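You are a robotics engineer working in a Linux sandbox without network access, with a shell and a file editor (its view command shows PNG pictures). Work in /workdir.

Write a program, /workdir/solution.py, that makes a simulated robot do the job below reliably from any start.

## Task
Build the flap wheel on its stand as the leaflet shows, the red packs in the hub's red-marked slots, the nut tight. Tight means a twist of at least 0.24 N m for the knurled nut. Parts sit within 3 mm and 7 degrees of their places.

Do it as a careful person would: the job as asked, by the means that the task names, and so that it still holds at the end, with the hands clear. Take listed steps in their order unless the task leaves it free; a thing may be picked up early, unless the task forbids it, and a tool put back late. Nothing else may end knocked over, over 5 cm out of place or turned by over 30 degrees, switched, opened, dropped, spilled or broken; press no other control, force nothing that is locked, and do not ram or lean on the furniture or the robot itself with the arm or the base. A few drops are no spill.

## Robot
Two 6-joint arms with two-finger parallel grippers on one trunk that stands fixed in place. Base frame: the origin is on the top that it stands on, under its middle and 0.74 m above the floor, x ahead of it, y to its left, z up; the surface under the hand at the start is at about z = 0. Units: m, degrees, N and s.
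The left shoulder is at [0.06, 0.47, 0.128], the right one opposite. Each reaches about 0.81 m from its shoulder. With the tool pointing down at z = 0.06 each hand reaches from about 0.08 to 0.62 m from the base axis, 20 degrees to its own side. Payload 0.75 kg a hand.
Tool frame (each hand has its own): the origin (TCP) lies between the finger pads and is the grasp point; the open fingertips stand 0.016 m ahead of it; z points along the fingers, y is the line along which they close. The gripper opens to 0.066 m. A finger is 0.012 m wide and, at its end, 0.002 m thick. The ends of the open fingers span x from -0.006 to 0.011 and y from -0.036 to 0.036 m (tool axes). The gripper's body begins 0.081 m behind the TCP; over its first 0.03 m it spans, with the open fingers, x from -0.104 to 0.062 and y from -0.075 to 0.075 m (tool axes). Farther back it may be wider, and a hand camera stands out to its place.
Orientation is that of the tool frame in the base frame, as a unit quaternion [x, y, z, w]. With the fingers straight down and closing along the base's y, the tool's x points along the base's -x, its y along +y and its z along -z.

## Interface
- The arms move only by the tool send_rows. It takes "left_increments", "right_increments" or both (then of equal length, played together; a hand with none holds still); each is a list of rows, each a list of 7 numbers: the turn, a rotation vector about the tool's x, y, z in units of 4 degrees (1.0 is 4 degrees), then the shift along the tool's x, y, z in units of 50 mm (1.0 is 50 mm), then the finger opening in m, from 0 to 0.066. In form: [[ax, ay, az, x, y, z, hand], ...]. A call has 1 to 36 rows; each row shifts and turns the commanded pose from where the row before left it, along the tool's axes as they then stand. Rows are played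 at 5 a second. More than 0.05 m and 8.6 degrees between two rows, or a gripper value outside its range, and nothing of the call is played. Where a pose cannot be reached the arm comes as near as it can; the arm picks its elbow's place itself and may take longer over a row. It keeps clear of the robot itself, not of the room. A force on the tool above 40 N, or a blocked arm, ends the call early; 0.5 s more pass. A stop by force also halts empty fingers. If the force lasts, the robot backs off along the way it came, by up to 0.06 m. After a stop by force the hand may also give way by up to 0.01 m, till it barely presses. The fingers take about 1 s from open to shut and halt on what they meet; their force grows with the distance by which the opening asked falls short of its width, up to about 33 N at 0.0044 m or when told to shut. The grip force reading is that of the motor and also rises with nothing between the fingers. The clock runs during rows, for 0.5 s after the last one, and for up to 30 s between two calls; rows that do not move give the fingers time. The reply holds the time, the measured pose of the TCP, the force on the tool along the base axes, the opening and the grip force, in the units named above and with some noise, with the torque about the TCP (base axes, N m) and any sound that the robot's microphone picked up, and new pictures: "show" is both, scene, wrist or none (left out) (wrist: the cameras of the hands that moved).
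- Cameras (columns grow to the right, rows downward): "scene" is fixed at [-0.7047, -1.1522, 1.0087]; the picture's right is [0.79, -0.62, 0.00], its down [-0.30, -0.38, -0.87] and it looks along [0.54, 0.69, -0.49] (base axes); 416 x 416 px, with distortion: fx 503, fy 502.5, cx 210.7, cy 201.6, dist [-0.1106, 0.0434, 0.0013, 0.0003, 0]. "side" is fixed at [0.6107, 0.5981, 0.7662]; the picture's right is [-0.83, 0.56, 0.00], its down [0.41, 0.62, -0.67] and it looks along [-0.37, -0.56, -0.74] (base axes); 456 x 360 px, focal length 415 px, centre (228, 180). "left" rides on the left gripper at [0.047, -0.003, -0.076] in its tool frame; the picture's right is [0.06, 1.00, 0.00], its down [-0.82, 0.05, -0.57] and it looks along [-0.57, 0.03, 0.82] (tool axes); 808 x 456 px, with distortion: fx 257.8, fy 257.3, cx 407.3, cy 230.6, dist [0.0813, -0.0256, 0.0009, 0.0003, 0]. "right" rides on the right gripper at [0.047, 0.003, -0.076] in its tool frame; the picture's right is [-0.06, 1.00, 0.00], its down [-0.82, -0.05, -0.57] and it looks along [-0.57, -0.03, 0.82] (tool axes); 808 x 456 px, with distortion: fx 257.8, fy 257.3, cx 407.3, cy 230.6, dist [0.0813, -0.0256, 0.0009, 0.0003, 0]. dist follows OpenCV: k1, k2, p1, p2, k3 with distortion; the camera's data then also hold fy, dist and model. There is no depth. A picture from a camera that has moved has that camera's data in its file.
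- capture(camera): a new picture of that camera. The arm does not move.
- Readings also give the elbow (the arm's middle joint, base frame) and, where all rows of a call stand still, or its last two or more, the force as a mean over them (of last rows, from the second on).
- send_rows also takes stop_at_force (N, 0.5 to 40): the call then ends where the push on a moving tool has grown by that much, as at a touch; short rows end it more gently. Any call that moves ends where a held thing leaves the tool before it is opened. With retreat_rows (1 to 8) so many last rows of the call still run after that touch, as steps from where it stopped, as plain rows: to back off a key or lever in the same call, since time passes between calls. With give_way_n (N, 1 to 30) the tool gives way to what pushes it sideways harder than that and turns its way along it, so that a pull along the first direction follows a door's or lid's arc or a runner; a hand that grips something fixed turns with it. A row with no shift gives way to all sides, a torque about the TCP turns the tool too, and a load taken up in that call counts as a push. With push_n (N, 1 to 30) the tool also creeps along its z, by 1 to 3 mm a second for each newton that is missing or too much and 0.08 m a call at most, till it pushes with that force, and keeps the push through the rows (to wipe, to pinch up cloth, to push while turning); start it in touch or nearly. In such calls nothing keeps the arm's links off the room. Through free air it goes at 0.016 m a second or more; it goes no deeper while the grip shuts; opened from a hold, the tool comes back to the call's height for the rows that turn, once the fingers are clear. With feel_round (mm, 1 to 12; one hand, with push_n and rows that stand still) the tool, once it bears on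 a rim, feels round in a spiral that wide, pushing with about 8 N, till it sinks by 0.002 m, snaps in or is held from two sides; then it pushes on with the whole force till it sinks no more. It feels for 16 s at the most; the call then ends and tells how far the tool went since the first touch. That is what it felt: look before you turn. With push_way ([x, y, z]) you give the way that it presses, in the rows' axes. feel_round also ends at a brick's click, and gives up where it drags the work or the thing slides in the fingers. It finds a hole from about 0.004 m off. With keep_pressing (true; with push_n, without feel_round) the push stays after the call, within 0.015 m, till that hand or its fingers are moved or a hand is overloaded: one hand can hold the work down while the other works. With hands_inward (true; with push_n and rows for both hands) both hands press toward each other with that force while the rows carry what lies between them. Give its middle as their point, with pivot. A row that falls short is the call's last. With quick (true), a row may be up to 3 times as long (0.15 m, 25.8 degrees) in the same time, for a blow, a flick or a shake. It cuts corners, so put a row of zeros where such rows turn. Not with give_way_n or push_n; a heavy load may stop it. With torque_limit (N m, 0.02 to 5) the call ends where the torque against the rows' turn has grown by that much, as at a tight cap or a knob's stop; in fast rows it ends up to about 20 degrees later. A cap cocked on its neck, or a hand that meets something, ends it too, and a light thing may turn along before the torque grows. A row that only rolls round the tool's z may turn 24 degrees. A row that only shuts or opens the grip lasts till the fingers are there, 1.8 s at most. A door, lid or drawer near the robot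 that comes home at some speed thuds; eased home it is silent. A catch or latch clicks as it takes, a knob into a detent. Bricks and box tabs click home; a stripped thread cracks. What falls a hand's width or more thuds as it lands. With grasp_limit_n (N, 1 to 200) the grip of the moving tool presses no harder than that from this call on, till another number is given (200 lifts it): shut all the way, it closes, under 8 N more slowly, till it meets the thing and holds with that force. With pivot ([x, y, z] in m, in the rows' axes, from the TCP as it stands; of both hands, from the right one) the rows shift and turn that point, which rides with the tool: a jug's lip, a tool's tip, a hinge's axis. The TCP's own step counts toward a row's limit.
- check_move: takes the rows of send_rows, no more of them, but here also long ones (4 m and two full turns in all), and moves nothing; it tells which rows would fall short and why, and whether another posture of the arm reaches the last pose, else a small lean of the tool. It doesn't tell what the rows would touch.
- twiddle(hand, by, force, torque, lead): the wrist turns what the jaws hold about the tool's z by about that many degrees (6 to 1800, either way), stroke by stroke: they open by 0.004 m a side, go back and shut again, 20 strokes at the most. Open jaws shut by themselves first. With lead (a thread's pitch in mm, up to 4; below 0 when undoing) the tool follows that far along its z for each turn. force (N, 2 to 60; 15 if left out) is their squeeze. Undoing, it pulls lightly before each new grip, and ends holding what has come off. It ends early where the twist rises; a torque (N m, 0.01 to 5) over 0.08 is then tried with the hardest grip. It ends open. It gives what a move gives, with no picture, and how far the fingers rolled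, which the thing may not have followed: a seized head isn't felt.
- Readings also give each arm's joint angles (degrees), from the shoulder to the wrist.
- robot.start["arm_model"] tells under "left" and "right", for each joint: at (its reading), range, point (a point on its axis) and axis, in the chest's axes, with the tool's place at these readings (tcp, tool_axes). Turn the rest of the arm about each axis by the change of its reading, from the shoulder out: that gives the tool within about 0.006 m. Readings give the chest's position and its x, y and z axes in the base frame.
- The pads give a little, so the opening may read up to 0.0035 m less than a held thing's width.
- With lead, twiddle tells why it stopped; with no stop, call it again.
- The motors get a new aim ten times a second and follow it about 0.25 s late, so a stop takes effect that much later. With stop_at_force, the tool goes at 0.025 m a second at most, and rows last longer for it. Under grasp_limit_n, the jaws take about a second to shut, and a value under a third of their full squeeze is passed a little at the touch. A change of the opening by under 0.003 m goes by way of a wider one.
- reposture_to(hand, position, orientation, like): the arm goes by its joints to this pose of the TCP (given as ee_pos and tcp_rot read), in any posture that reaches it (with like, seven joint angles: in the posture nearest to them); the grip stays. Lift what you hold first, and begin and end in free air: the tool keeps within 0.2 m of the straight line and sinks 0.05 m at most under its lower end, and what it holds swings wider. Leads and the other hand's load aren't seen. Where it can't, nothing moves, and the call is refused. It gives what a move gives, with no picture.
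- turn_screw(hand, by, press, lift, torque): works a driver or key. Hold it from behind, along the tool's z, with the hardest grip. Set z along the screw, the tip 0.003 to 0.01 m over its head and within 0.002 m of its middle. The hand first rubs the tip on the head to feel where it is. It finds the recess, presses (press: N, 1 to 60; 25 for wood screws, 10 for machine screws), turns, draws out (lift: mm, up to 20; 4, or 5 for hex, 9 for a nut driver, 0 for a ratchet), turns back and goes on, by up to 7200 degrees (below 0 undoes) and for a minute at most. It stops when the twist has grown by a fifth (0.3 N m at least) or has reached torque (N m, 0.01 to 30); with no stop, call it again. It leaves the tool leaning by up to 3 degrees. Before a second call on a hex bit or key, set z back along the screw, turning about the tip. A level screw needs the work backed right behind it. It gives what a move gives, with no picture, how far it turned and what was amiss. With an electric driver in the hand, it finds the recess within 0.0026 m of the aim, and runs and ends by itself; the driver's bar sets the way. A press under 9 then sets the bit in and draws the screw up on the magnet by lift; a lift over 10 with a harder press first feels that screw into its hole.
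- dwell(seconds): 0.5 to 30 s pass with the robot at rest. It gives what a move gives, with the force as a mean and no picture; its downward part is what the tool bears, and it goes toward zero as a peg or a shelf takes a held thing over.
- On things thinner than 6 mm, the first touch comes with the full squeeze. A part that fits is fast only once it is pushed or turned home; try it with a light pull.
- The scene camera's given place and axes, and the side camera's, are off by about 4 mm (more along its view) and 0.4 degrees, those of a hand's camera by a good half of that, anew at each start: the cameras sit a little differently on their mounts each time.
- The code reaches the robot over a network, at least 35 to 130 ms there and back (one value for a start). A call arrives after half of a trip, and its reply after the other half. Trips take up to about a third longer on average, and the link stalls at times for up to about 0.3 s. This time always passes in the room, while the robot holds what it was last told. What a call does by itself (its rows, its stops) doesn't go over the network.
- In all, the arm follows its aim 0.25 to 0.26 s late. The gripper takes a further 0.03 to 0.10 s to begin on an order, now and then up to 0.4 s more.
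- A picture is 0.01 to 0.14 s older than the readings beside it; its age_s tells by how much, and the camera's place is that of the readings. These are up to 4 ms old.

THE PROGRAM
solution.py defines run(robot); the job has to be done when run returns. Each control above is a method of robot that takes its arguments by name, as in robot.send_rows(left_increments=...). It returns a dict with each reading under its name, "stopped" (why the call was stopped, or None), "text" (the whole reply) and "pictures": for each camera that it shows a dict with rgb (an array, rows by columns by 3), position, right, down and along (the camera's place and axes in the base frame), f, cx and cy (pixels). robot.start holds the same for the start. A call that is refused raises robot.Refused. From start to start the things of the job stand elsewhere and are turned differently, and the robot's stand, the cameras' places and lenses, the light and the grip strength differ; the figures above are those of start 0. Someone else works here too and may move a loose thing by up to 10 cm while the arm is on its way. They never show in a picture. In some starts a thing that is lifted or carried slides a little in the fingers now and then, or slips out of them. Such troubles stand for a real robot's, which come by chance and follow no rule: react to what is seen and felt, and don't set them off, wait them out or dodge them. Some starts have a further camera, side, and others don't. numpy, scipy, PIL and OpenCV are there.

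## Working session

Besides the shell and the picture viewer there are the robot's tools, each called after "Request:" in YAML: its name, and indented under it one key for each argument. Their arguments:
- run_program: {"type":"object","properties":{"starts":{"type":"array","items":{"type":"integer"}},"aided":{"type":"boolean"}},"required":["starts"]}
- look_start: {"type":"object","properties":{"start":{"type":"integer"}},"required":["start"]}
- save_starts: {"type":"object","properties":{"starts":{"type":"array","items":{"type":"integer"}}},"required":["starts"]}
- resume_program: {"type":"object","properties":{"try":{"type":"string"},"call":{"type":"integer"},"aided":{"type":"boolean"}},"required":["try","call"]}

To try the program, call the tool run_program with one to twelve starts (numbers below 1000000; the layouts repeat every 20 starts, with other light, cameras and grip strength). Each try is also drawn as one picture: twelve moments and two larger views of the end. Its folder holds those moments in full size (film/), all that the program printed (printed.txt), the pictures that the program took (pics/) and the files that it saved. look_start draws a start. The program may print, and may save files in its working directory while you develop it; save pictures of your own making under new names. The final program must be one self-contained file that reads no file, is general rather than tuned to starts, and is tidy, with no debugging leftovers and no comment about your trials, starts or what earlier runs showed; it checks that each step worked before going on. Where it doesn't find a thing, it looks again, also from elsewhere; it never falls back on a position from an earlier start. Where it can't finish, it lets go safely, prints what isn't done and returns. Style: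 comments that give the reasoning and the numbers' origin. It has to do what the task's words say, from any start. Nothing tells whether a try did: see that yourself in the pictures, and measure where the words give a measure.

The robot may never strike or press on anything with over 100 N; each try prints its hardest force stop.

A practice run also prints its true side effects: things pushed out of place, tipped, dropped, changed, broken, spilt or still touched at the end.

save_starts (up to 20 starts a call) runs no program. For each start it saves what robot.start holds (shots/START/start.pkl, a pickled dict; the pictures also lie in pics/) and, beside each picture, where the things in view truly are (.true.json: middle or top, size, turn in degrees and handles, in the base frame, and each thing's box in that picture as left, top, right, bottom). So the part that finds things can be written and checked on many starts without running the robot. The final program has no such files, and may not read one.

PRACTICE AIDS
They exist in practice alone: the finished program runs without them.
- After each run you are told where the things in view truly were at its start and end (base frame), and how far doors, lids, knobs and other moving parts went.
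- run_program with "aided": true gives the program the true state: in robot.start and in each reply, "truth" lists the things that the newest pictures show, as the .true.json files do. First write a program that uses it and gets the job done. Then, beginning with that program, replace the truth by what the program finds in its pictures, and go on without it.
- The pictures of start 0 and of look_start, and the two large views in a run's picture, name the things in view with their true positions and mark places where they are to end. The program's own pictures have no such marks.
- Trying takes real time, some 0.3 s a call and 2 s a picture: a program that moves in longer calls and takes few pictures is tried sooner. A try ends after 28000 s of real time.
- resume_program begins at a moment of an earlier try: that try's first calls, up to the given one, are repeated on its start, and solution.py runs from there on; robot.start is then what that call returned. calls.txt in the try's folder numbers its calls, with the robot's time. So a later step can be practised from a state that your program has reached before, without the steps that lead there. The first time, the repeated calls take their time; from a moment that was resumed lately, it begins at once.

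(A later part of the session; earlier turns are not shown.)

```bash
cd /workdir && cat src/e_arm.py src/f_parts.py src/g_room.py
```

```text
# ---------------------------------------------------------------- the arms

DOWN = pose(np.diag([-1.0, 1.0, -1.0]))
OPEN = 0.066
# Half width of each joint's friction band: a joint only moves once its aim is this far ahead of it.
# The shoulder's grows with the arm's weight on it, and is given for each metre of reach.
SLACK = np.array([0.17, 1.72, 0.43, 0.18, 0.21, 0.18]) * DEG
SCATTER = np.repeat([0.15 * DEG, 0.5 * MM], 3)  # each move is aimed about this far off, anew every time
ROW_SHIFT, ROW_TURN = 0.05, 4 * DEG  # units of send_rows


def hand_down(position, yaw=0.0, pitch=0.0):
    """A tool pose. At yaw 0 the camera is on the robot's side; pitch swings it over the fingertips."""
    return shift(*position) @ spin(yaw) @ pose(turn((0, pitch, 0))) @ DOWN


def angle_about(axis, a, b):
    return np.arctan2((np.cross(a, b) * axis).sum(-1), (a * b).sum(-1))


class Chain:
    """An arm's kinematics: waist, two parallel pitch joints and a wrist whose three axes meet."""

    def __init__(self, start, hand):
        model = start["arm_model"][hand]
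        self.used = np.linalg.norm(model["axis"], axis=1) > 0.5
        self.q0 = np.array(model["at"])[self.used] * DEG
        self.limits = np.array(model["range"])[self.used] * DEG
        self.axes = unit(np.array(model["axis"])[self.used])
        self.points = np.array(model["point"])[self.used] + start["chest position"]
        self.T0 = pose(Rotation.from_matrix(np.transpose(model["tool_axes"])).as_matrix(),
                       np.add(model["tcp"], start["chest position"]))
        self.shoulder, elbow, wrist = self.points[[1, 2, 4]]
        self.upper, self.fore = np.linalg.norm(elbow - self.shoulder), np.linalg.norm(wrist - elbow)
        self.wrist = apply(inv(self.T0), wrist)
        self.angles0, axes, _ = self.geometry(self.T0)
        self.signs = np.sign((np.array(axes) * self.axes).sum(1))

    def geometry(self, T):
        """The elbow-up posture for tool poses T: six angles, their axes, and the reach left over."""
        arm = T[..., :3, :3] @ self.wrist + T[..., :3, 3] - self.shoulder
        length = np.linalg.norm(arm, axis=-1)
        out = unit(arm * (1, 1, 0))
        across = np.cross(UP, out)
        a, b = self.upper, self.fore
        dip = np.arctan2(-arm[..., 2], (arm * out).sum(-1)) \
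            - np.arccos(np.clip((a * a + length ** 2 - b * b) / (2 * a * length), -1, 1))
        bend = np.arccos(np.clip((length ** 2 - a * a - b * b) / (2 * a * b), -1, 1))
        fore = out * np.cos(dip + bend)[..., None] - UP * np.sin(dip + bend)[..., None]
        tool = T[..., :3, 2]
        hinge = unit(np.cross(fore, tool))
        angles = [np.arctan2(out[..., 1], out[..., 0]), dip, bend, angle_about(fore, across, hinge),
                  angle_about(hinge, fore, tool), angle_about(tool, hinge, T[..., :3, 1])]
        return np.stack(angles, -1), [UP, across, across, fore, hinge, tool], a + b - length

    def joints(self, T):
        return wrap(self.q0 + self.signs * (self.geometry(T)[0] - self.angles0))

    def forward(self, q, jacobian=False):
        T, lines = np.eye(4), []
        for axis, point, angle in zip(self.axes, self.points, q - self.q0):
            lines.append((T[:3, :3] @ axis, apply(T, point)))
            R = turn(axis * angle)
            T = T @ pose(R, point - R @ point)
        T = T @ self.T0
        if not jacobian:
            return T
        axes, points = np.array(lines).transpose(1, 0, 2)
        return T, np.c_[axes, np.cross(axes, T[:3, 3] - points)].T


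def error(T, goal):
    """Turn and shift from T to the goal, in the base's axes."""
    return np.r_[turn_vec(goal[:3, :3] @ T[:3, :3].T), goal[:3, 3] - T[:3, 3]]


class Arm:
    """One arm, worked in true poses: the readings, mended by the joints' offsets and the foot's place."""

    def __init__(self, robot, hand):
        self.robot, self.hand = robot, hand
        self.chain = Chain(robot.start, hand)
        self.side = 1 if hand == "left" else -1
        self.errors, self.offsets, self.base = np.zeros(15), np.zeros(6), np.eye(4)  # what the calibration finds
        self.held = None  # the part in the jaws, with its pose in the tool's frame
        self.barred = []  # poses that the robot would not take
        self.grip = OPEN
        self.read(robot.start)
        self.aim = self.q  # the posture that the motors were last told to take
        picture = robot.start["pictures"][hand]
        axes = Rotation.from_matrix(np.c_[picture["right"], picture["down"], picture["along"]]).as_matrix()
        self.mount = self.first_mount = inv(self.T) @ pose(axes, picture["position"])

    def read(self, reply):
        """Joint angles come in steps of 0.1 degree; the tool's place, in steps of 0.1 mm, refines them."""
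        self.reply = reply
        self.width = reply[self.hand + "_gripper_width"]
        q = np.array(reply[self.hand + "_joint angles"])[self.chain.used] * DEG
        T, J = self.chain.forward(q, True)
        told = pose(Rotation.from_quat(reply[self.hand + "_tcp_rot"]).as_matrix(), reply[self.hand + "_ee_pos"])
        w = 1 / np.array([0.035 * DEG] * 3 + [0.04 * MM] * 3)
        A = np.vstack([J * w[:, None], np.eye(6) / (0.035 * DEG)])
        self.q = q + np.linalg.lstsq(A, np.r_[error(T, told) * w, np.zeros(6)], rcond=None)[0]

    def tool(self, q):
        return self.base @ self.chain.forward(q + self.offsets)

    @property
    def T(self):
        return self.tool(self.q)

    @property
    def wrist_turn(self):
        """The last joint's angle, counted about the tool's z."""
        return self.chain.signs[5] * self.q[5]

    def joints(self, T):
        return wrap(self.chain.joints(inv(self.base) @ T) - self.offsets)

    def spare(self, T):
        """By how much the arm falls short of being stretched."""
        return self.chain.geometry(inv(self.base) @ T)[2]

    def reaches(self, T):
        """Whether poses can be taken with some reach and some of each joint's range to spare."""
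        q, (low, high) = self.joints(T), self.chain.limits.T
        inside = ((q > low + 8 * DEG) & (q < high - 8 * DEG)).all(-1)
        return inside & (self.spare(T) > 12 * MM) & (q[..., 4] > 20 * DEG)

    def refuses(self, T):
        return any(apart(T, B) < 30 * MM and np.linalg.norm(gap(T, B)[:3]) < 14 * DEG for B in self.barred)

    def slack(self, q):
        reach = np.hypot(*(apply(self.chain.forward(q), self.chain.wrist) - self.chain.shoulder)[:2])
        return SLACK * (1, reach, 1, 1, 1, 1)

    def rows(self, aims):
        poses = [self.chain.forward(q) for q in [self.aim] + list(aims)]
        steps = [gap(a, b) / ([ROW_TURN] * 3 + [ROW_SHIFT] * 3) for a, b in zip(poses, poses[1:])]
        return [np.round(np.r_[step, self.grip], 7).tolist() for step in steps]

    def send(self, aims, expect=None, look=False, **options):
        """Plays joint aims, one a row. True if all were played."""
        reply = self.robot.send_rows(**{self.hand + "_increments": self.rows(aims)}, **options,
                                     **({"show": "wrist"} if look else {}))
        self.read(reply)
        if reply["stopped"] or "out of reach" in reply["text"]:
            self.aim = self.q
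            return False
        # The aim cannot be read back, and a load shifts it. Where a move in free air misses the posture
        # expected, half of the miss is put down to that and half to chance.
        self.aim = aims[-1] if expect is None else aims[-1] + (self.q - expect) / 2
        return True

    def jaws(self, opening, **options):
        """Moves the fingers alone."""
        self.grip = float(np.clip(opening, 0, OPEN))
        return self.send([self.aim], **options)

    def roll(self, angle, step, **options):
        """Turns the last joint alone, about the tool's z, by at most `step` a row. True if it went all the way."""
        count = int(np.ceil(abs(angle) / step))
        rows = [[0, 0, angle / count / ROW_TURN, 0, 0, 0, self.grip]] * count
        self.read(self.robot.send_rows(**{self.hand + "_increments": rows}, **options))
        self.aim = self.q if self.reply["stopped"] else self.aim + np.eye(6)[5] * self.chain.signs[5] * angle
        return not self.reply["stopped"]

    def solve(self, T):
        """The closed form's posture, with its last 0.3 mm mended by a step of Newton's."""
        q = self.joints(T)
        there, J = self.chain.forward(q + self.offsets, True)
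        return q + np.linalg.lstsq(J, error(self.base @ there, T), rcond=1e-3)[0]

    def straight(self, goal, start=None):
        """Postures along the straight way to a pose."""
        start = self.T if start is None else start
        way = error(start, goal)
        n = int(max(np.linalg.norm(way[3:]) / (10 * MM), np.linalg.norm(way[:3]) / (5 * DEG))) + 1
        return [self.solve(pose(turn(way[:3] * t) @ start[:3, :3], start[:3, 3] + way[3:] * t))
                for t in np.arange(1, n + 1) / n]

    def follow(self, path, pace=30 * MM, touch=False, **options):
        """Takes the joints along a path, at most `pace` a row, with a soft start and end.

        With `touch`, the path may end against something, and the arm then keeps pressing on it.
        """
        path = np.array([self.q] + list(path))
        poses = [self.chain.forward(q) for q in path]
        steps = np.array([gap(a, b) for a, b in zip(poses, poses[1:])])
        rows = np.maximum(np.linalg.norm(steps[:, 3:], axis=1) / pace, np.linalg.norm(steps[:, :3], axis=1) / (7 * DEG))
        along = np.r_[0, np.cumsum(rows + 1e-9)]
        n = int(np.ceil(along[-1])) + 2
        speed = np.minimum(np.minimum(np.arange(1, n + 1), np.arange(n, 0, -1)), 3)
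        stops = np.array([np.interp(np.r_[0, np.cumsum(speed)] / speed.sum() * along[-1], along, column)
                          for column in path.T]).T
        # A joint with next to no way to go is aimed at the middle of its band, where chance leaves it alone.
        ways = np.sign(np.diff(stops, axis=0)) * (np.ptp(path, axis=0) > 0.02 * DEG)
        aims = [q + way * self.slack(q) for q, way in zip(stops, np.vstack([ways[:1], ways]))]
        while len(aims) > 35:
            if not self.send(aims[:30], **{k: v for k, v in options.items() if k != "look"}):
                return False
            aims = aims[30:]
        return self.send(aims + aims[-1:], None if touch else path[-1], **options)

    def swing(self, q, start=None):
        """Postures along the way on which all joints turn evenly."""
        start = self.q if start is None else start
        return list(np.linspace(start, q, int(np.abs(q - start).max() / (3 * DEG)) + 2)[1:])

    def edge_toward(self, goal, within, at=(0, 0, 0), **options):
        """One short move to a pose, by just those joints that gain more than their scatter spoils.

        What counts is the angle, and the place of the tool's point `at`, in units of (angle, sideways, height).
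        """
        T, J = self.chain.forward(self.q + self.offsets, True)
        scatter = np.linalg.inv(J) * SCATTER
        size = np.linalg.norm(scatter, axis=1)
        leak = size * np.exp(-0.95 * self.slack(self.q) / size)  # what gets past the band of a joint at rest
        J[3:] += np.cross(J[:3].T, T[:3, :3] @ at).T
        J /= np.repeat(within, (3, 2, 1))[:, None]
        miss, ways = J @ (self.solve(goal) - self.q), []
        for code in range(1, 64):
            moved, step = (code >> np.arange(6)) & 1 > 0, np.zeros(6)
            step[moved] = np.linalg.lstsq(J[:, moved], miss, rcond=None)[0]
            spoilt = ((J[:, moved] @ scatter[moved]) ** 2).sum() + ((J * leak)[:, ~moved] ** 2).sum()
            ways.append((((J @ step - miss) ** 2).sum() + spoilt, step))
        return self.follow([self.q + min(ways, key=lambda way: way[0])[1]], 4 * MM, **options)

    def settle(self, goal, within, at=(0, 0, 0), tries=10):
        """Homes in on a pose; each try is a throw of the dice, so later ones may be a little farther off."""
        for n in range(tries + 1):
            miss = error(self.T @ shift(*at), goal @ shift(*at)) / np.repeat(within, (3, 2, 1))
            if max(np.abs(miss).max(), np.hypot(*miss[3:5])) < 1 + n / 10:
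                return True
            if n == tries or not self.edge_toward(goal, within, at):
                return False


# ---------------------------------------------------------------- the parts
# Sizes are those of the parts' visible edges, measured in close pictures from several sides.
# Each frame has its origin in the middle of the underside.

STUD_TOP, SQUARE_TOP = 105 * MM, 72 * MM
PLATE_TOP = 10 * MM
HUB_HEIGHT, PACK_HEIGHT = 36 * MM, 35 * MM
PACK_RADIUS = 43.65 * MM  # a pack's middle from the spindle, with its root centred in the T-slot
SEAT = dict(flange=30 * MM, hub=38 * MM, red=38 * MM, green=38 * MM, cover=74 * MM, spacer=82 * MM, nut=90 * MM)
HEIGHT = dict(flange=8 * MM, hub=HUB_HEIGHT, red=PACK_HEIGHT, green=PACK_HEIGHT, cover=8 * MM, spacer=8 * MM,
              nut=17 * MM)
WIDTH = dict(flange=58 * MM, hub=55 * MM, red=12 * MM, green=12 * MM, cover=58 * MM, spacer=26 * MM, nut=34 * MM)
PACKS = ("red", "green")
ROOT = np.array([-25.1, 0, 0]) * MM  # the middle of the lower end of a pack's root
STEPS = ["flange", "hub"] + ["red"] * 4 + ["green"] * 4 + ["cover", "spacer", "nut"]  # the leaflet's order


def stand_shape():
    s = Shape(3 * MM)
    s.prism(box(-49.8, 49.8, -74.75, 74.75) * MM, 0, 9.4 * MM, DARK)
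    s.outline(box(-44.9, -32.6, -45.4, 45.4) * MM, 9.4 * MM, LIGHT, tag=1)  # the label
    for x, y in box(-37.0, 37.0, -62.15, 62.15):
        s.prism(ring(4.97, 6, (x, y)) * MM, 9.4 * MM, 13.2 * MM, LIGHT, rims=(False, True), sides=False)
    s.prism(ring(19.65) * MM, 9.4 * MM, 29 * MM, smooth=True)
    s.prism(box(-6.5, 6.5, -6.5, 6.5) * MM, 29 * MM, 69.6 * MM)
    s.spacing = 2 * MM
    s.prism(ring(3.87, 24) * MM, 69.6 * MM, 102.5 * MM, smooth=True, rims=(False, False))
    s.prism(ring(3.0, 12) * MM, 102.5 * MM, 104.6 * MM, sides=False, rims=(False, True))
    return s.done()


def hub_shape():
    s = Shape(1.6 * MM)
    s.prism(ring(27.65, 64) * MM, 0, HUB_HEIGHT, smooth=True, skip=range(7, 64, 8))
    s.outline(box(-6.95, 6.95, -6.95, 6.95) * MM, HUB_HEIGHT)
    slot = np.array([(27.5, 2.2), (22.47, 2.2), (22.47, 4.55), (14.57, 4.55)]) * MM
    for k in range(8):
        s.outline(turned(np.vstack([slot, slot[::-1] * (1, -1)]), k * np.pi / 4), HUB_HEIGHT, closed=False)
    for k in range(4):
        s.outline(turned(box(8.55, 13.75, -3.95, 3.95) * MM, k * np.pi / 2), HUB_HEIGHT, RED, tag=1)
    return s.done()


def pack_shape(colour):
    """Along x: the root, its neck, the clamp, and the flaps."""
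    s = Shape(1.5 * MM)
    s.prism(box(-28.15, -22.1, -3.7, 3.7) * MM, 0, PACK_HEIGHT, DARK, fine=(1, 3))
    s.prism(box(-22.1, -13.9, -1.45, 1.45) * MM, 0, PACK_HEIGHT, DARK, skip=(1, 3), sides=False)
    s.prism(box(-13.9, -7.6, -4.85, 4.85) * MM, 0, PACK_HEIGHT, DARK, fine=(1, 3))
    s.spacing = 0.5 * MM
    s.outline(np.array([(-7.6, 4.4), (-7.6, -4.4)]) * MM, PACK_HEIGHT, colour, closed=False)
    s.spacing = 2.5 * MM
    s.prism(np.array([(-7.6, -4.6), (27.9, -7.45), (27.9, 7.45), (-7.6, 4.6)]) * MM, 0, PACK_HEIGHT, colour,
            skip=(3,), fine=(1,), tag=1)
    return s.done()


def disc_shape(radius, hole, height, cue=ANY):
    s = Shape(2 * MM)
    s.prism(ring(radius * MM), 0, height, cue, smooth=True)
    s.outline(ring(hole * MM, 24), height, tag=1)
    return s.done()


def finger_shape(opening):
    """The straight edges of both fingers, in the tool's frame: tip, inner back edge, outer front edge."""
    s = Shape(1.7 * MM)
    for side in (-1, 1):
        for a, b, inward in (((6.5, 0, 16), (0.3, 0, 16), (0, 1, -1)),
                             ((-2.4, 0.26, 13.3), (-17.5, 4.41, -28.2), (1, 1, 0)),
                             ((8.7, 3.5, 13.6), (15.8, 18.0, -21.2), (-1, -1, 0))):
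            a, b = ((np.array(p) * MM + (0, opening / 2, 0)) * (1, side, 1) for p in (a, b))
            s.edge(a, b, -UP, -UP, np.array(inward) * (1, side, 1), DARK)
    return s.done()


# Corners of the convex pieces that make up a finger's outline, in mm from the middle of its pad.
FINGER_PIECES = [[(8.3, 0, 16), (8.3, 2.6, 16), (-1.5, 0, 16), (-30, 7.8, -62), (20, 26, -42), (20, 5, -42)],
                 [(x, y, z) for x, z in ((15.5, -24), (21, -31), (27, -44), (29, -54), (0, -70), (-25, -70))
                  for y in (4.5, 27 if z > -60 else 40)]]

SHAPES = dict(stand=stand_shape(), hub=hub_shape(), red=pack_shape(RED), green=pack_shape(GREEN),
              flange=disc_shape(28.6, 10.9, 8 * MM), cover=disc_shape(28.65, 5.7, 8 * MM, BLUE),
              spacer=disc_shape(12.7, 4.4, 8 * MM, DARK), nut=disc_shape(15.9, 4.4, 17 * MM))


def finger_mask(view, mount, opening):
    mask = np.zeros(view.blocked.shape, np.uint8)
    for side in (-1, 1):
        for piece in FINGER_PIECES:
            P = apply(inv(mount), (np.array(piece) * MM + (0, opening / 2, 0)) * (1, side, 1))
            cv2.fillConvexPoly(mask, cv2.convexHull(np.rint(view.project(P)).astype(np.int32)), 1)
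    return cv2.dilate(mask, np.ones((7, 7), np.uint8)) > 0


def find_mount(view, told, opening):
    """The camera's true place on the hand, from the fingers in its picture. The told one is some mm off."""
    shape, T = finger_shape(opening), inv(told)
    shifts = lattice((9 * MM, 1.5 * MM), (9 * MM, 1.5 * MM), (18 * MM, 2 * MM))
    best = shifts[scan(Edges(view, shape, T), T, shifts, 2.5).argmax()]
    fit = Fit(lambda x: [(view, shape, inv(nudge(x)) @ T)], [0.2 * DEG] * 3 + [2 * MM, 2 * MM, 4 * MM],
              (8, 5, 3, 2, 1.5), np.r_[0, 0, 0, -best])
    return inv(fit.poses[0]), fit.quality[0]


# ---------------------------------------------------------------- the room

def leaflet_shape():
    """An A3 sheet that leans back; the origin is under the middle of its lower edge."""
    s = Shape(10 * MM)
    half, run, rise = 211 * MM, 143 * MM, 266 * MM
    face = unit([-rise, 0, run])
    corners = np.array([(0, half, 0), (0, -half, 0), (run, -half, rise), (run, half, rise)])
    for a, b in zip(corners, np.roll(corners, -1, 0)):
        s.edge(a, b, face, face, corners.mean(0) - (a + b) / 2, LIGHT)
    s.solid(box(0, run + 50 * MM, -half, half), 0, rise)
    A, b = s.solids.pop()
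    s.solids.append((np.vstack([A, face]), np.r_[b, 0]))
    return s.done()


def block_shape(*prisms):
    s = Shape(20 * MM)
    for outline, top in prisms:
        s.prism(outline, 0, top)
    return s.done()


SHAPES.update(leaflet=leaflet_shape(), wheel=block_shape((ring(0.073, 16), 0.074), (ring(0.029, 16), STUD_TOP)),
              mast=block_shape((ring(0.047, 16), 0.07), (ring(0.036, 16), 0.14), (box(-0.2, 0.02, -0.02, 0.02), 0.6)),
              foot=block_shape((ring(0.105, 8), 0.025), (ring(0.07, 8), 0.16)))
# What is kept clear round a thing, for the doubt about its place; 1.5 mm for anything else.
MARGIN = dict(leaflet=8 * MM, bin=10 * MM, mast=4 * MM, foot=4 * MM)


def skin(low, high, step):
    """Points all over a tapering block; its ends are given as (x0, x1, y0, y1, z) in mm."""
    low, high = np.array(low, float), np.array(high, float)
    size = np.maximum(low, high)[[1, 3]] - np.minimum(low, high)[[0, 2]]
    lines = [np.linspace(0, 1, int(length / step) + 2) for length in (*size, abs(high[4] - low[4]))]
    u = np.stack(np.meshgrid(*lines), -1).reshape(-1, 3)
    u = u[((u == 0) | (u == 1)).any(1)]
    x0, x1, y0, y1, z = (low + u[:, 2:] * (high - low)).T
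    return np.c_[x0 + u[:, 0] * (x1 - x0), y0 + u[:, 1] * (y1 - y0), z] * MM


# The hand in the tool's frame. Fingers: y counts outward from the pad. Body: rail, camera, bracket, wrist.
FINGER = np.vstack([skin((-2, 9, 0, 3, 16), (-17, 17, 0, 19, -24), 4),
                    skin((-17, 18, 0, 20, -25), (-33, 33, 0, 32, -72), 9)])
BODY = np.vstack([skin((-35, 35, -77, 77, -75), (-35, 35, -77, 77, -115), 12),
                  skin((0, 64, -15, 15, -66), (0, 64, -15, 15, -100), 8),
                  skin((-106, 0, -26, 26, -81), (-106, 0, -26, 26, -160), 13),
                  skin((-42, 42, -42, 42, -115), (-42, 42, -42, 42, -240), 20)])
BODY_MARGIN = 4 * MM  # on top of a thing's: a degree's lean moves the hand's body by 2 to 4 mm
TIP = 16 * MM  # the fingertips ahead of the TCP


def fingers(opening):
    one = FINGER + (0, opening / 2, 0)
    return np.vstack([one, one * (1, -1, 1)])


class Thing:
    def __init__(self, kind, T, shape=None):
        self.kind, self.T, self.shape = kind, T, shape or SHAPES[kind]


def clearance(P, things, enough=30 * MM):
    """The room between some points of the base frame and the nearest of the things."""
    for thing in things:
        there = apply(inv(thing.T), P)
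        margin = MARGIN.get(thing.kind, 1.5 * MM)
        near = (np.hypot(*there[:, :2].T) < thing.shape.radius + margin + enough) \
            & (there[:, 2] < thing.shape.height + margin + enough)
        if near.any():
            enough = min(enough, thing.shape.distance(there[near]) - margin)
    return enough


def hand_clearance(T, opening, things):
    body = apply(T, BODY)
    return min(clearance(apply(T, fingers(opening)), things), clearance(body, things) - BODY_MARGIN,
               body[:, 2].min() - 2 * BODY_MARGIN)
```

```bash
cd /workdir && cat src/h_see.py src/i_plan.py
```

```text
# ---------------------------------------------------------------- finding things

CELL = 3 * MM
# The bench top within the arms' reach, as a map whose first index runs along x.
MAP = lattice((0.39, CELL), (0.66, CELL)).reshape(261, 441, 2) + (0.33, 0)
PAINT = dict(red=RED, green=GREEN, cover=BLUE)  # all else is grey, from black to white


def table_tint(views):
    """The middle one of the tints that one camera sees on the bench."""
    tints = []
    for view in views:
        uv, seen = view.pixels(lattice((0.18, 0.01), (0.3, 0.01), None) + (0.27, 0, 0))
        px = np.rint(uv[seen]).astype(int)
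        tints.append(np.array(view.tint())[:, px[:, 1], px[:, 0]])
    return np.median(np.hstack(tints), 1)


def paint_map(views, paints, z, region=(slice(None),)):
    """For each cell, the share of the views in which a point at height z has one of these colours."""
    P = np.dstack([MAP[region], np.full(MAP[region].shape[:2], z)]).astype(np.float32)
    hits, seen = np.sum([view.shows(P, paints) for view in views], 0)
    return (hits / (seen + 0.2)).astype(np.float32)


def spots(share, outline, rim, yaws, count, origin=None):
    """The places and headings at which an outline is best filled, and a rim round it is not."""
    half = int((np.linalg.norm(outline, axis=1).max() + rim) / CELL) + 1
    cells = lattice((half, 1), (half, 1)).reshape(2 * half + 1, -1, 2) * CELL
    out = unit(np.roll(outline, -1, 0) - outline) @ [[0, -1], [1, 0]]
    scores = []
    for yaw in yaws:
        beyond = (turned(cells, -yaw) @ out.T - (out * outline).sum(1)).max(2)
        inner, outer = beyond < 0, (beyond > 0) & (beyond < rim)
        scores.append(cv2.filter2D(share, -1, inner / inner.sum() - outer / outer.sum(), borderType=0))
    best, which = np.max(scores, 0), np.argmax(scores, 0)
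    found = []
    for _ in range(count):
        i, j = np.unravel_index(best.argmax(), best.shape)
        found.append((best[i, j], shift(*MAP[i, j], 0) @ spin(yaws[which[i, j]])))
        best[np.linalg.norm(MAP - MAP[i, j], axis=2) < 25 * MM] = -1
    return found


def covered(things, margin):
    """The cells of the map on which these things stand."""
    mask = np.zeros(MAP.shape[:2], np.uint8)
    for thing in things:
        cells = (apply(thing.T, thing.shape.P)[:, :2] - MAP[0, 0]) / CELL
        cv2.fillConvexPoly(mask, cv2.convexHull(np.rint(cells[:, ::-1]).astype(np.int32)), 1)
    return cv2.distanceTransform(1 - mask, cv2.DIST_L2, 3) * CELL <= margin


def in_sight(views, shape, T, others=(), most=4):
    """The views that show a thing best: nearly whole, and from near."""
    worth = []
    for view in views:
        seen = view.back @ T
        points = len(Edges(view, shape, seen, [(thing.shape, view.back @ thing.T) for thing in others]))
        share = view.pixels(apply(T, shape.P))[1].mean()
        worth.append(points * share ** 2 / np.linalg.norm(seen[:3, 3]) if share > 0.4 and points > 12 else 0)
    return [views[i] for i in np.argsort(worth)[::-1][:most] if worth[i] > 0.25 * max(worth)]


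def lock_on_stand(view, T, wide):
    """The stand's fit to one view; wide, while the arm's pose is still some degrees in doubt."""
    shape = SHAPES["stand"]
    if wide:
        starts = []
        for flip in (0, np.pi):
            near, = seek([view], shape, T @ spin(flip), lattice(None, None, (12 * DEG, 6 * DEG)),
                         lattice((44 * MM, 4 * MM), (44 * MM, 4 * MM), (10 * MM, 10 * MM)), 3)
            starts += seek([view], shape, near, lattice((4 * DEG, 4 * DEG), (4 * DEG, 4 * DEG), (3 * DEG, 3 * DEG)),
                           lattice((9 * MM, 3 * MM), (9 * MM, 3 * MM), (12 * MM, 6 * MM)), 2, keep=2)
    else:
        starts = seek([view], shape, T, lattice(None, None, None), lattice((12 * MM, 2 * MM), (12 * MM, 2 * MM), None), 2)
    fits = [fit_pose([view], shape, start, [3 * DEG] * 3 + [10 * MM] * 3, (), (6, 4, 3, 2, 1.5)) for start in starts]
    return max(fits, key=lambda fit: fit.overall)


class Sighting:
    """A thing's pose as one camera saw it, with weights for the six numbers of a miss."""

    def __init__(self, view, thing, fit):
        self.view, self.thing, self.seen = view, thing, fit.poses[0]
        self.used = slice(6 - len(fit.cov), 6)
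        # No fit is trusted beyond the lens data and the camera's mount: 0.15 degrees, 0.5 mm.
        floor = np.diag(np.repeat([0.15 * DEG, 0.5 * MM], 3)[self.used] ** 2)
        self.weights = np.linalg.inv(np.linalg.cholesky(fit.cov + floor))


# How far an arm may be off. The hand is told to lie some mm out of place but some degrees askew, so the
# wrist's joints get most. After the six joints: the foot's tilt and shift, and the camera's turn on the hand.
SPREAD = np.r_[np.array([0.8, 0.5, 0.5, 2.5, 2.5, 2.5, 0.4, 0.4, 0.0]) * DEG, [3 * MM] * 3, [0.2 * DEG] * 3]


def calibrate(arms, views, sightings):
    """Finds the arms' errors, and the things' places on the table, that bear out all sightings."""
    things = list(dict.fromkeys(s.thing for s in sightings))
    starts = [level(thing.T) for thing in things]
    views = list(dict.fromkeys(s.view for s in sightings)), views

    def take(x, some):
        for arm, errors in zip(arms, x[:30].reshape(2, 15)):
            arm.errors, scaled = errors, errors * SPREAD
            foot = shift(*arm.chain.shoulder[:2], 0)
            arm.offsets, arm.base = scaled[:6], foot @ nudge(scaled[6:12]) @ inv(foot)
            arm.mount = pose(turn(scaled[12:])) @ arm.first_mount  # about the TCP, which the fingers have fixed
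        for thing, start, (dx, dy, yaw) in zip(things, starts, x[30:].reshape(-1, 3)):
            thing.T = start @ shift(dx * 0.01, dy * 0.01, 0) @ spin(yaw * 2 * DEG)
        for view in some:
            view.update()

    def misses(x):
        take(x, views[0])
        return np.concatenate([s.weights @ gap(s.seen, s.view.back @ s.thing.T)[s.used] for s in sightings]
                              + [x[:30], x[30:] / 10])

    x = np.r_[arms[0].errors, arms[1].errors, np.zeros(3 * len(things))]
    result = least_squares(misses, x, loss="soft_l1", f_scale=2, max_nfev=8)
    take(result.x, views[1])
    return np.sqrt(np.mean(result.fun ** 2))


def find_stand(arms, views, robot_parts):
    """Finds the stand and, by its sight from all sides, the joints' offsets."""
    share = paint_map(views, [GREY], PLATE_TOP) * ~covered(robot_parts, 30 * MM)
    for _, T in spots(share, box(-50, 50, -75, 75) * MM, 25 * MM, np.arange(-90, 90, 6) * DEG, 6):
        stand, sightings = Thing("stand", T), []
        for view in in_sight(views, stand.shape, T, most=len(views)):
            known = any(s.view.arm is view.arm for s in sightings)
            fit = lock_on_stand(view, stand.T, not known)
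            if known and fit.overall < 0.6:
                fit = lock_on_stand(view, stand.T, True)
            if fit.overall > 0.6 and len(fit.edges[0]) > 120:  # true fits reach 0.7 to 0.9, false ones 0.45
                stand.T = stand.T if sightings else fit.T
                sightings.append(Sighting(view, stand, fit))
                calibrate(arms, views, sightings)
        if all(sum(s.view.arm is arm for s in sightings) >= 2 for arm in arms):
            return stand, sightings
    return None, []


def find_leaflet(views, robot_parts):
    # Where the leaflet stands, no view sees the table.
    hidden = np.clip(1 - 3 * paint_map(views, [TABLE], 0), 0, 1) * paint_map(views, [GREY], 10 * MM)
    hidden *= ~covered(robot_parts, 30 * MM)
    shape, fits = SHAPES["leaflet"], []
    for _, T in spots(hidden, box(0, 0.1, -0.211, 0.211), 30 * MM, np.arange(-45, 46, 3) * DEG, 3):
        T, = seek(views, shape, T, lattice(None, None, (2 * DEG, 2 * DEG)),
                  lattice((20 * MM, 4 * MM), (30 * MM, 5 * MM), None), 3)
        fits.append(fit_pose(views, shape, T, [0, 0, 2 * DEG, 10 * MM, 10 * MM, 0], (), (8, 5, 3)))
    fit = max(fits, key=lambda fit: fit.overall)
    return Thing("leaflet", fit.T), fit.overall


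def find_bins(views):
    """The yellow bin, as a block of its height on what is yellow both low down and higher up."""
    yellow = np.minimum(paint_map(views, [YELLOW], 10 * MM), paint_map(views, [YELLOW], 70 * MM)) > 0.4
    yellow = cv2.morphologyEx(yellow.astype(np.uint8), cv2.MORPH_OPEN, np.ones((5, 5), np.uint8))
    count, labels = cv2.connectedComponents(cv2.dilate(yellow, np.ones((25, 25), np.uint8)))
    bins = []
    for k in range(1, count):
        points = MAP[(labels == k) & (yellow > 0)].astype(np.float32)
        middle, size, angle = cv2.minAreaRect(points)
        shape = block_shape((box(-1, 1, -1, 1) * size / 2, 0.13))
        bins.append(Thing("bin", shift(*middle, 0) @ spin(angle * DEG), shape))
    return bins


def paint_share(views, kind, T):
    """How much of a part's top face shows in its colour."""
    if kind in PACKS:
        P = lattice((15 * MM, 5 * MM), (3 * MM, 3 * MM), None) + (10 * MM, 0, PACK_HEIGHT - 2 * MM)
    else:
        P = np.c_[ring(SHAPES[kind].radius * 0.72, 16), np.full(16, HEIGHT[kind])]
    hits, seen = np.sum([view.shows(apply(T, P), [PAINT.get(kind, GREY)]) for view in views], (0, 2))
    return hits / max(seen, 1)


def lock_on_part(views, kind, T, others, doubt, turns=None):
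    """The fit of a part that stands on the table within `doubt` of T."""
    shape = SHAPES[kind]
    if turns is None:
        turns = np.arange(0, 360, 15) if kind in PACKS else np.arange(0, 90, 9) if kind == "hub" else [0]
    step = max(doubt / 6, 1.5 * MM)
    starts = seek(views, shape, T, np.outer(turns, UP * DEG), lattice((doubt, step), (doubt, step), None), 2, keep=2)
    sigma = [0, 0, 8 * DEG * (len(turns) > 1), 4 * MM, 4 * MM, 0]
    return max((fit_pose(views, shape, start, sigma, others, (4, 3, 2)) for start in starts), key=lambda f: f.overall)


def find_parts(views, wanted, others):
    """Looks for parts of the wanted kinds; the others are things that are known already."""
    taken, found = covered(others, 0), []
    for kind in dict.fromkeys(wanted):
        outline = box(-18, 18, -6, 6) * MM if kind in PACKS else ring(SHAPES[kind].radius, 16)
        share = paint_map(views, [PAINT.get(kind, GREY)], HEIGHT[kind] * (0.9 if kind in PACKS else 1)) * ~taken
        yaws = np.arange(0, 180, 30) * DEG if kind in PACKS else [0]
        for score, T in spots(share, outline, 9 * MM, yaws, wanted.count(kind) + 4):
            near = [thing for thing in others if apart(thing.T, T) < thing.shape.radius + 0.15]
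            best = in_sight(views, SHAPES[kind], T, near, 3)
            if score > 0.15 and best:
                fit = lock_on_part(best, kind, T, near, 18 * MM if kind in PACKS else 9 * MM)
                found.append((fit.overall * np.sqrt(score * paint_share(best, kind, fit.T)), Thing(kind, fit.T)))
    parts, wanted = [], list(wanted)
    for worth, part in sorted(found, key=lambda pair: -pair[0]):
        core = apply(part.T, (part.shape.P + UP * part.shape.height / 2) / 2)
        if part.kind in wanted and worth > 0.24 and clearance(core, parts + others) > -2 * MM:
            parts.append(part)
            wanted.remove(part.kind)
    return parts


def sight_parts(views, parts, others):
    """Each part's place in each view that shows it well, for the calibration."""
    sightings = []
    for part in parts:
        near = [thing for thing in others + parts
                if thing is not part and apart(thing.T, part.T) < thing.shape.radius + 0.1]
        for view in in_sight(views, part.shape, part.T, near, 6):
            T, = seek([view], part.shape, part.T, [UP * 0], lattice((9 * MM, 1.5 * MM), (9 * MM, 1.5 * MM), None))
            fit = fit_pose([view], part.shape, T, [0, 0, 0, 5 * MM, 5 * MM, 5 * MM], near, (3, 2, 1.5))
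            if fit.overall > 0.5:
                sightings.append(Sighting(view, part, fit))
    return sightings


# ---------------------------------------------------------------- planning holds and ways

HOVER = 45 * MM  # over a hold on the table; the fingertips then clear the tallest part by 10 mm
LOOSEN = 6 * MM  # by so much the jaws open to let go
# Where the middle of the fingertips goes. Packs are held by the flaps, so far out that the fingers
# fit between two neighbours; flat parts as low as is safe.
TIP_AT = dict(red=(5, 0, 14), green=(5, 0, 14), hub=(0, 0, 13), flange=(0, 0, 1.3), cover=(0, 0, 1.3),
              spacer=(0, 0, 1.3), nut=(0, 0, 2.5))


def raised(T, height):
    return shift(0, 0, height) @ T


def holds(kind, fitting):
    """Ways to hold a part, as (cost, the tool's pose in the part's frame).

    To fit a pack, the camera must be on the side of its root; to fit a round part, the tool must be upright.
    """
    pack = kind in PACKS
    pitches = (-4, 4, -12, 12, 20) if pack else (0,)
    if not fitting:
        pitches = (0, 10, -10, 20, -20, 30, -30)
    yaws = (22.5, 67.5) if kind == "hub" else (0, 180) if pack and not fitting else (0,)
    # The tips' middle is 3 mm off the tool's axis; the nut has to be on that axis to be turned.
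    middle = shift(0 if kind == "nut" and fitting else -3 * MM, 0, -TIP)
    return [(abs(pitch - pitches[0]) / 10,
             hand_down((np.array(TIP_AT[kind]) + UP * 5 * abs(np.sin(pitch * DEG))) * MM, yaw * DEG, pitch * DEG) @ middle)
            for pitch in pitches for yaw in yaws]


def alike(kind, T):
    """The poses in which a part looks just as it does at T."""
    count = 1 if kind in PACKS else 4 if kind == "hub" else 24
    return [T @ spin(k * 2 * np.pi / count) for k in range(count)]


def openings(kind):
    return [min(WIDTH[kind] + room, OPEN) for room in (18 * MM, 10 * MM)]


def rate(arm, tool, rise, opening, things):
    """The cost of coming straight down on a pose, or None if that cannot be done."""
    if not arm.reaches(np.array([tool, raised(tool, rise)])).all() or arm.refuses(tool):
        return None
    room = np.inf
    for height in np.linspace(0, rise, 4):
        room = min(room, hand_clearance(raised(tool, height), opening, things))
        if room < 0:
            return None
    spare = arm.spare(raised(tool, rise))
    return 2 * np.exp(-room / (6 * MM)) + 2 * np.exp(-spare / (20 * MM)) + abs(arm.joints(tool)[5]) / 6


def best_way(arm, poses, hold, rise, widths, things):
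    """The cheapest (cost, part's pose, opening) among some poses of a part, for one way to hold it."""
    found = []
    for n, opening in enumerate(widths):
        for T in poses:
            cost = rate(arm, T @ hold, rise, opening, things)
            if cost is not None:
                found.append((cost + n, T, opening))
        if found:
            return min(found, key=lambda way: way[0])
    return None


def lifted(arm, T, z):
    """Straight up from T to a height; nearer to the shoulder, where that would be out of reach."""
    T = raised(T, max(z - T[2, 3], 0))
    inward = unit((arm.chain.shoulder - T[:3, 3]) * (1, 1, 0))
    while arm.spare(T) < 5 * MM:
        T = shift(*inward * 5 * MM) @ T
    return T


def route(arm, goal, things):
    """Postures that lead to a pose: up, across with all joints turning evenly, and down. The lowest clear one."""
    def room(q, above_parts):
        T = arm.tool(q)
        P = np.vstack([fingers(max(arm.width, arm.grip))] + ([apply(arm.held.T, arm.held.shape.P)] if arm.held else []))
        P, body = apply(T, P), apply(T, BODY)
        # A part may have been moved to where it is not known to be, so the way across clears the tallest.
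        floor = P[:, 2].min() - HUB_HEIGHT + 6 * MM if above_parts else np.inf
        return min(clearance(P, things), clearance(body, things) - BODY_MARGIN, floor)

    start, tried = arm.T, []
    ends = min(room(arm.q, False), room(arm.solve(goal), False))
    low = min(start[2, 3], goal[2, 3])
    for via in (False, True):
        for z in [low] + [z for z in (0.10, 0.13, 0.16, 0.19, 0.23, 0.28) if z > low + 0.01]:
            a, b = lifted(arm, start, z), lifted(arm, goal, z)
            up, down = arm.straight(a), arm.straight(goal, b)
            stops = [up[-1], arm.solve(b)]
            if via:
                middle = arm.solve(hand_down((0.27, 0.25 * arm.side, max(z, 0.16))))
                stops.insert(1, np.r_[middle[:5], np.mean(stops, 0)[5]])
            across = [q for p, r in zip(stops, stops[1:]) for q in arm.swing(r, p)]
            # Near its ends the way need not be freer than they are.
            worst = min([room(q, True) - 12 * MM for q in across[::2]]
                        + [room(q, False) - min(ends - 1 * MM, 3 * MM) for q in (up + down)[::2]])
            if worst > 0:
                return up + across + down
            tried.append((worst, up + across + down))
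    return max(tried, key=lambda pair: pair[0])[1]
```

```bash
cd /workdir && cat src/j_job.py
```

```text
# ---------------------------------------------------------------- the job

class Trouble(Exception):
    """A step went wrong in a way that a fresh look and another try may mend."""


# Where the left hand takes its first pictures: the TCP's place, yaw and pitch. The right one mirrors them.
# Between them they show the bench from the robot to the leaflet, and the stand's usual area from all sides.
SURVEY = [((0.27, 0.24, 0.24), 0, 33), ((0.31, 0.22, 0.24), 0, 5), ((0.34, 0.26, 0.24), 10, -22),
          ((0.27, 0.16, 0.20), -70, 0), ((0.24, 0.13, 0.21), -150, 12), ((0.22, 0.12, 0.19), 20, 10),
          ((0.27, 0.34, 0.22), 45, 8)]
PARK = (0.25, 0.40, 0.24)
# The narrow places that a part's underside meets (the stud's top, the square's, the hub's): their height,
# and how wide a miss the play and the chamfers catch there.
MOUTHS = dict(flange=((STUD_TOP, 6 * MM), (SQUARE_TOP, 3 * MM)), hub=((STUD_TOP, 3.5 * MM), (SQUARE_TOP, 1.8 * MM)),
              red=((SEAT["cover"], 1.5 * MM),), green=((SEAT["cover"], 1.5 * MM),),
              cover=((STUD_TOP, 2 * MM),), spacer=((STUD_TOP, 1.5 * MM),), nut=((STUD_TOP, 1.5 * MM),))
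STROKE = 140 * DEG  # the wrist turns the nut from so far on one side to so far on the other
TIGHT = 0.24  # N m
# How far a held part may have moved in the tool's frame: if it has kept still, and if it has slid.
STILL = np.array([0.3 * DEG, 0.5 * DEG, 0.5 * DEG, 0.7 * MM, 0.3 * MM, 0.7 * MM])
SLID = np.array([1 * DEG, 4 * DEG, 3 * DEG, 2 * MM, 0.7 * MM, 2 * MM])


class Job:
    def __init__(self, robot):
        self.robot = robot
        self.arms = [Arm(robot, hand) for hand in HANDS]
        self.fixtures = [Thing("mast", np.eye(4))] \
            + [Thing("foot", shift(*arm.chain.shoulder[:2], 0)) for arm in self.arms]
        self.stand, self.loose, self.built = None, [], []
        self.lost = []  # parts that are not where they were last known to be

    def things(self, without=None):
        every = self.fixtures + ([self.stand] if self.stand else []) + self.loose + self.built
        return [thing for thing in every if thing is not without]

    def neighbours(self, part):
        return [thing for thing in self.things(part) if apart(thing.T, part.T) < thing.shape.radius + 0.08]

    def lose(self, part):
        self.loose.remove(part)
        self.lost.append(part)

    # ------------------------------------------------------------ moving and looking

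    def look(self, arm):
        pictures = arm.reply.get("pictures") or {}
        if arm.hand not in pictures:
            pictures = self.robot.capture(camera=arm.hand)["pictures"]
        view = View(arm, pictures[arm.hand])
        view.blocked = finger_mask(view, arm.mount, arm.width)
        return view

    def go(self, arm, path, **options):
        done = arm.follow(path, **options)
        self.check_hold(arm)
        if not done and not arm.reply["stopped"]:
            arm.barred.append(arm.tool(path[-1]))
        if not done:
            raise Trouble(arm.reply["stopped"] or "a pose was out of reach")

    def check_hold(self, arm):
        held = arm.held
        if held and arm.width < WIDTH[held.kind] / 2:
            self.lost.append(Thing(held.kind, level(arm.T @ held.T)))
            arm.held = None
            raise Trouble(f"the {held.kind} has slipped out of the fingers")

    def park(self, arm):
        goal = hand_down(np.multiply(PARK, (1, arm.side, 1)))
        if np.linalg.norm(gap(arm.T, goal)[3:]) > 30 * MM:
            self.go(arm, route(arm, goal, self.things()))

    def travel(self, arm, goal, **options):
        """Takes a hand through free air to a pose, with the other one out of the way."""
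        self.park(self.arms[arm is self.arms[0]])
        self.go(arm, route(arm, goal, self.things()), **options)

    # ------------------------------------------------------------ the first look round

    def look_round(self):
        views = []
        for arm in self.arms:
            arm.grip = OPEN
            self.park(self.arms[arm is self.arms[0]])
            self.park(arm)
            for position, yaw, pitch in SURVEY:
                goal = hand_down(np.multiply(position, (1, arm.side, 1)), yaw * arm.side * DEG, pitch * DEG)
                self.go(arm, arm.swing(arm.solve(goal)), look=True)
                views.append(self.look(arm))
        return views

    def survey(self):
        views = []
        for arm in self.arms:
            view = View(arm, self.robot.start["pictures"][arm.hand])
            arm.mount = arm.first_mount = find_mount(view, arm.mount, arm.width)[0]
            views.append(self.look(arm))
        for arm in self.arms:
            self.go(arm, arm.swing(arm.solve(hand_down(np.multiply(PARK, (1, arm.side, 1))))))
        views += self.look_round()
        for arm in self.arms:
            arm.table_tint = table_tint([view for view in views if view.arm is arm])
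        self.stand, sightings = find_stand(self.arms, views, self.fixtures)
        self.fixtures += [find_leaflet(views, self.fixtures)[0]] + find_bins(views)
        self.loose = find_parts(views, STEPS, self.things())
        calibrate(self.arms, views, sightings + sight_parts(views, self.loose, self.fixtures + [self.stand]))
        for kind in HEIGHT:
            missing = STEPS.count(kind) - sum(part.kind == kind for part in self.loose)
            self.lost += [Thing(kind, self.stand.T) for _ in range(missing)]

    # ------------------------------------------------------------ looking again

    def review(self, views):
        """Looks in these views for the lost parts."""
        for part in find_parts(views, [part.kind for part in self.lost], self.things()):
            self.lost.remove(min((p for p in self.lost if p.kind == part.kind), key=lambda p: apart(p.T, part.T)))
            self.loose.append(part)

    def look_at(self, point, count=3):
        """Pictures of a point of the bench and a hand's breadth round it, from different sides."""
        ways = []
        for arm in self.arms:
            for yaw in np.arange(-180, 180, 30) * DEG:
                for pitch in (25 * DEG, 5 * DEG):
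                    T = hand_down((0, 0, 0), yaw, pitch) @ arm.mount
                    ray = T[:3, :3] @ unit((0, -0.42, 1))  # through the middle of what the fingers leave free
                    T = pose(T[:3, :3], point - 0.28 * ray) @ inv(arm.mount)
                    cost = rate(arm, T, 0, OPEN, self.things())
                    if cost is not None:
                        ways.append((cost + np.linalg.norm(T[:3, 3] - arm.T[:3, 3]), arm, T))
        views = []
        while ways and len(views) < count:
            _, arm, T = min(ways, key=lambda way: way[0])
            arm.grip = OPEN
            self.travel(arm, T, look=True)
            views.append(self.look(arm))
            ways = [(cost + 2 * (other is not arm), other, B) for cost, other, B in ways
                    if abs(wrap(heading(B) - heading(T))) > 45 * DEG]
        return views

    def search(self, kind):
        views = []
        for part in [part for part in self.lost if part.kind == kind]:
            views += self.look_at(part.T[:3, 3] * (1, 1, 0))
            self.review(views)
            if any(part.kind == kind for part in self.loose):
                return
        self.review(views + self.look_round())
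        if not any(part.kind == kind for part in self.loose):
            raise Trouble(f"the {kind} is nowhere to be seen")

    # ------------------------------------------------------------ choosing

    def seats(self, kind):
        """The poses in which the next part of this kind may end."""
        if kind not in PACKS:
            return alike(kind, raised(self.stand.T, SEAT[kind]))
        hub = next((thing.T for thing in self.built if thing.kind == "hub"), raised(self.stand.T, SEAT["hub"]))
        first = 0 if kind == "red" else 45  # the hub's marks lie on its axes
        slots = [hub @ spin((first + 90 * k) * DEG) @ shift(PACK_RADIUS, 0, 0) for k in range(4)]
        return [T for T in slots if all(apart(T, thing.T) > 15 * MM for thing in self.built)]

    def ways_to_fit(self, kind):
        """For each arm and hold with which a part can be fitted: (cost, arm, hold, seat)."""
        rise = MOUTHS[kind][0][0] - SEAT[kind] + 6 * MM
        ways = []
        for arm in self.arms:
            for cost, hold in holds(kind, True):
                way = best_way(arm, self.seats(kind), raised(hold, 2 * MM), rise, [WIDTH[kind] + LOOSEN], self.things())
                if way:
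                    ways.append((cost + way[0], arm, hold, way[1]))
        return sorted(ways, key=lambda way: way[0])

    def can_fit(self, arm, seat):
        """Whether the held part can still be fitted as it now sits in the jaws."""
        kind, tool = arm.held.kind, seat @ inv(arm.held.T)
        pitch = np.arcsin(tool[2, 0])  # below -14 degrees, the stud hides a pack's root from the camera
        rise = MOUTHS[kind][0][0] - SEAT[kind] + 6 * MM
        if kind in PACKS and pitch < -14 * DEG or kind == "nut" and lean(tool @ DOWN) > 5 * DEG:
            return False
        return arm.spare(raised(tool, rise)) > 4 * MM and hand_clearance(tool, arm.width, self.things()) > -3 * MM

    def way_to_pick(self, arm, part, hold, T=None, extra=()):
        poses = alike(part.kind, part.T if T is None else T)
        return best_way(arm, poses, hold, HOVER, openings(part.kind), self.things(part) + list(extra))

    def plan(self, kind):
        """The next move for a part of this kind: (arm, part, hold, pick, where to, whether that is its seat)."""
        fits = self.ways_to_fit(kind)
        parts = [part for part in self.loose if part.kind == kind]
        plans = []
        for part in parts:
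            for cost, arm, hold, seat in fits:
                pick = self.way_to_pick(arm, part, hold)
                if pick:
                    plans.append((cost + pick[0], (arm, part, hold, pick, seat, True)))
        plans = plans or [plan for part in parts for plan in self.relays(part, fits)]
        return min(plans, key=lambda plan: plan[0])[1] if plans else None

    def picks(self, part, extra=()):
        """All ways to take a part up, lazily: (cost, arm, hold, pick)."""
        for cost, hold in holds(part.kind, False):
            for arm in self.arms:
                pick = self.way_to_pick(arm, part, hold, extra=extra)
                if pick:
                    yield cost + pick[0], arm, hold, pick

    def wheel(self):
        """The room that the finished wheel takes."""
        return Thing("wheel", self.stand.T)

    def clear_way(self):
        """A move for a part that the growing wheel would shut in."""
        for part in self.loose:
            if apart(part.T, self.stand.T) < 0.16 and not any(self.picks(part, [self.wheel()])):
                plans = self.relays(part, self.ways_to_fit(part.kind))
                if plans:
                    return min(plans, key=lambda plan: plan[0])[1]
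        return None

    def relays(self, part, fits):
        """Ways to move a part to a place on the table from which it can be taken to its seat."""
        return self.places(part, sorted(self.picks(part), key=lambda way: way[0]), fits)

    def places(self, part, picks, fits):
        kind, wheel = part.kind, [self.wheel()]
        things = self.things(part) + wheel
        free = cv2.distanceTransform((~covered(things, 0)).astype(np.uint8), cv2.DIST_L2, 3) * CELL
        cells = (free > part.shape.radius + 12 * MM) & (np.abs(MAP - (0.28, 0)) < (0.18, 0.36)).all(2)
        cells &= (np.indices(cells.shape) % 5 == 0).all(0)
        turns = np.arange(0, 360, 30 if kind in PACKS else 360) * DEG
        spots = np.array([shift(*xy, 0) @ spin(yaw) for xy in MAP[cells] for yaw in turns])
        base_cost = np.repeat(3 * np.exp(-(free[cells] - part.shape.radius) / (20 * MM)), len(turns))

        def ease(ways):
            """For each spot, the least cost at which one of these ways of holding reaches it."""
            least = np.full(len(spots), np.inf)
            for cost, arm, hold, _ in ways:
                for like in alike(kind, np.eye(4))[::1 if kind in PACKS + ("hub",) else 3]:
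                    tools = raised(spots @ like @ hold, HOVER)
                    here = cost + 2 * np.exp(-arm.spare(tools) / (20 * MM))
                    least = np.minimum(least, np.where(arm.reaches(tools), here, np.inf))
            return least

        costs, plans = base_cost + ease(picks) + ease(fits), []
        for n in np.argsort(costs)[:120]:
            if np.isinf(costs[n]) or len(plans) >= 4:
                break
            onward = next((cost + way[0] for cost, arm, hold, _ in fits
                           for way in [self.way_to_pick(arm, part, hold, spots[n], wheel)] if way), None)
            for cost, arm, hold, pick in picks if onward is not None else ():
                put = best_way(arm, alike(kind, spots[n]), hold, HOVER, [WIDTH[kind] + LOOSEN], things)
                if put:
                    plans.append((base_cost[n] + onward + cost + put[0], (arm, part, hold, pick, put[1], False)))
                    break
        return plans
```

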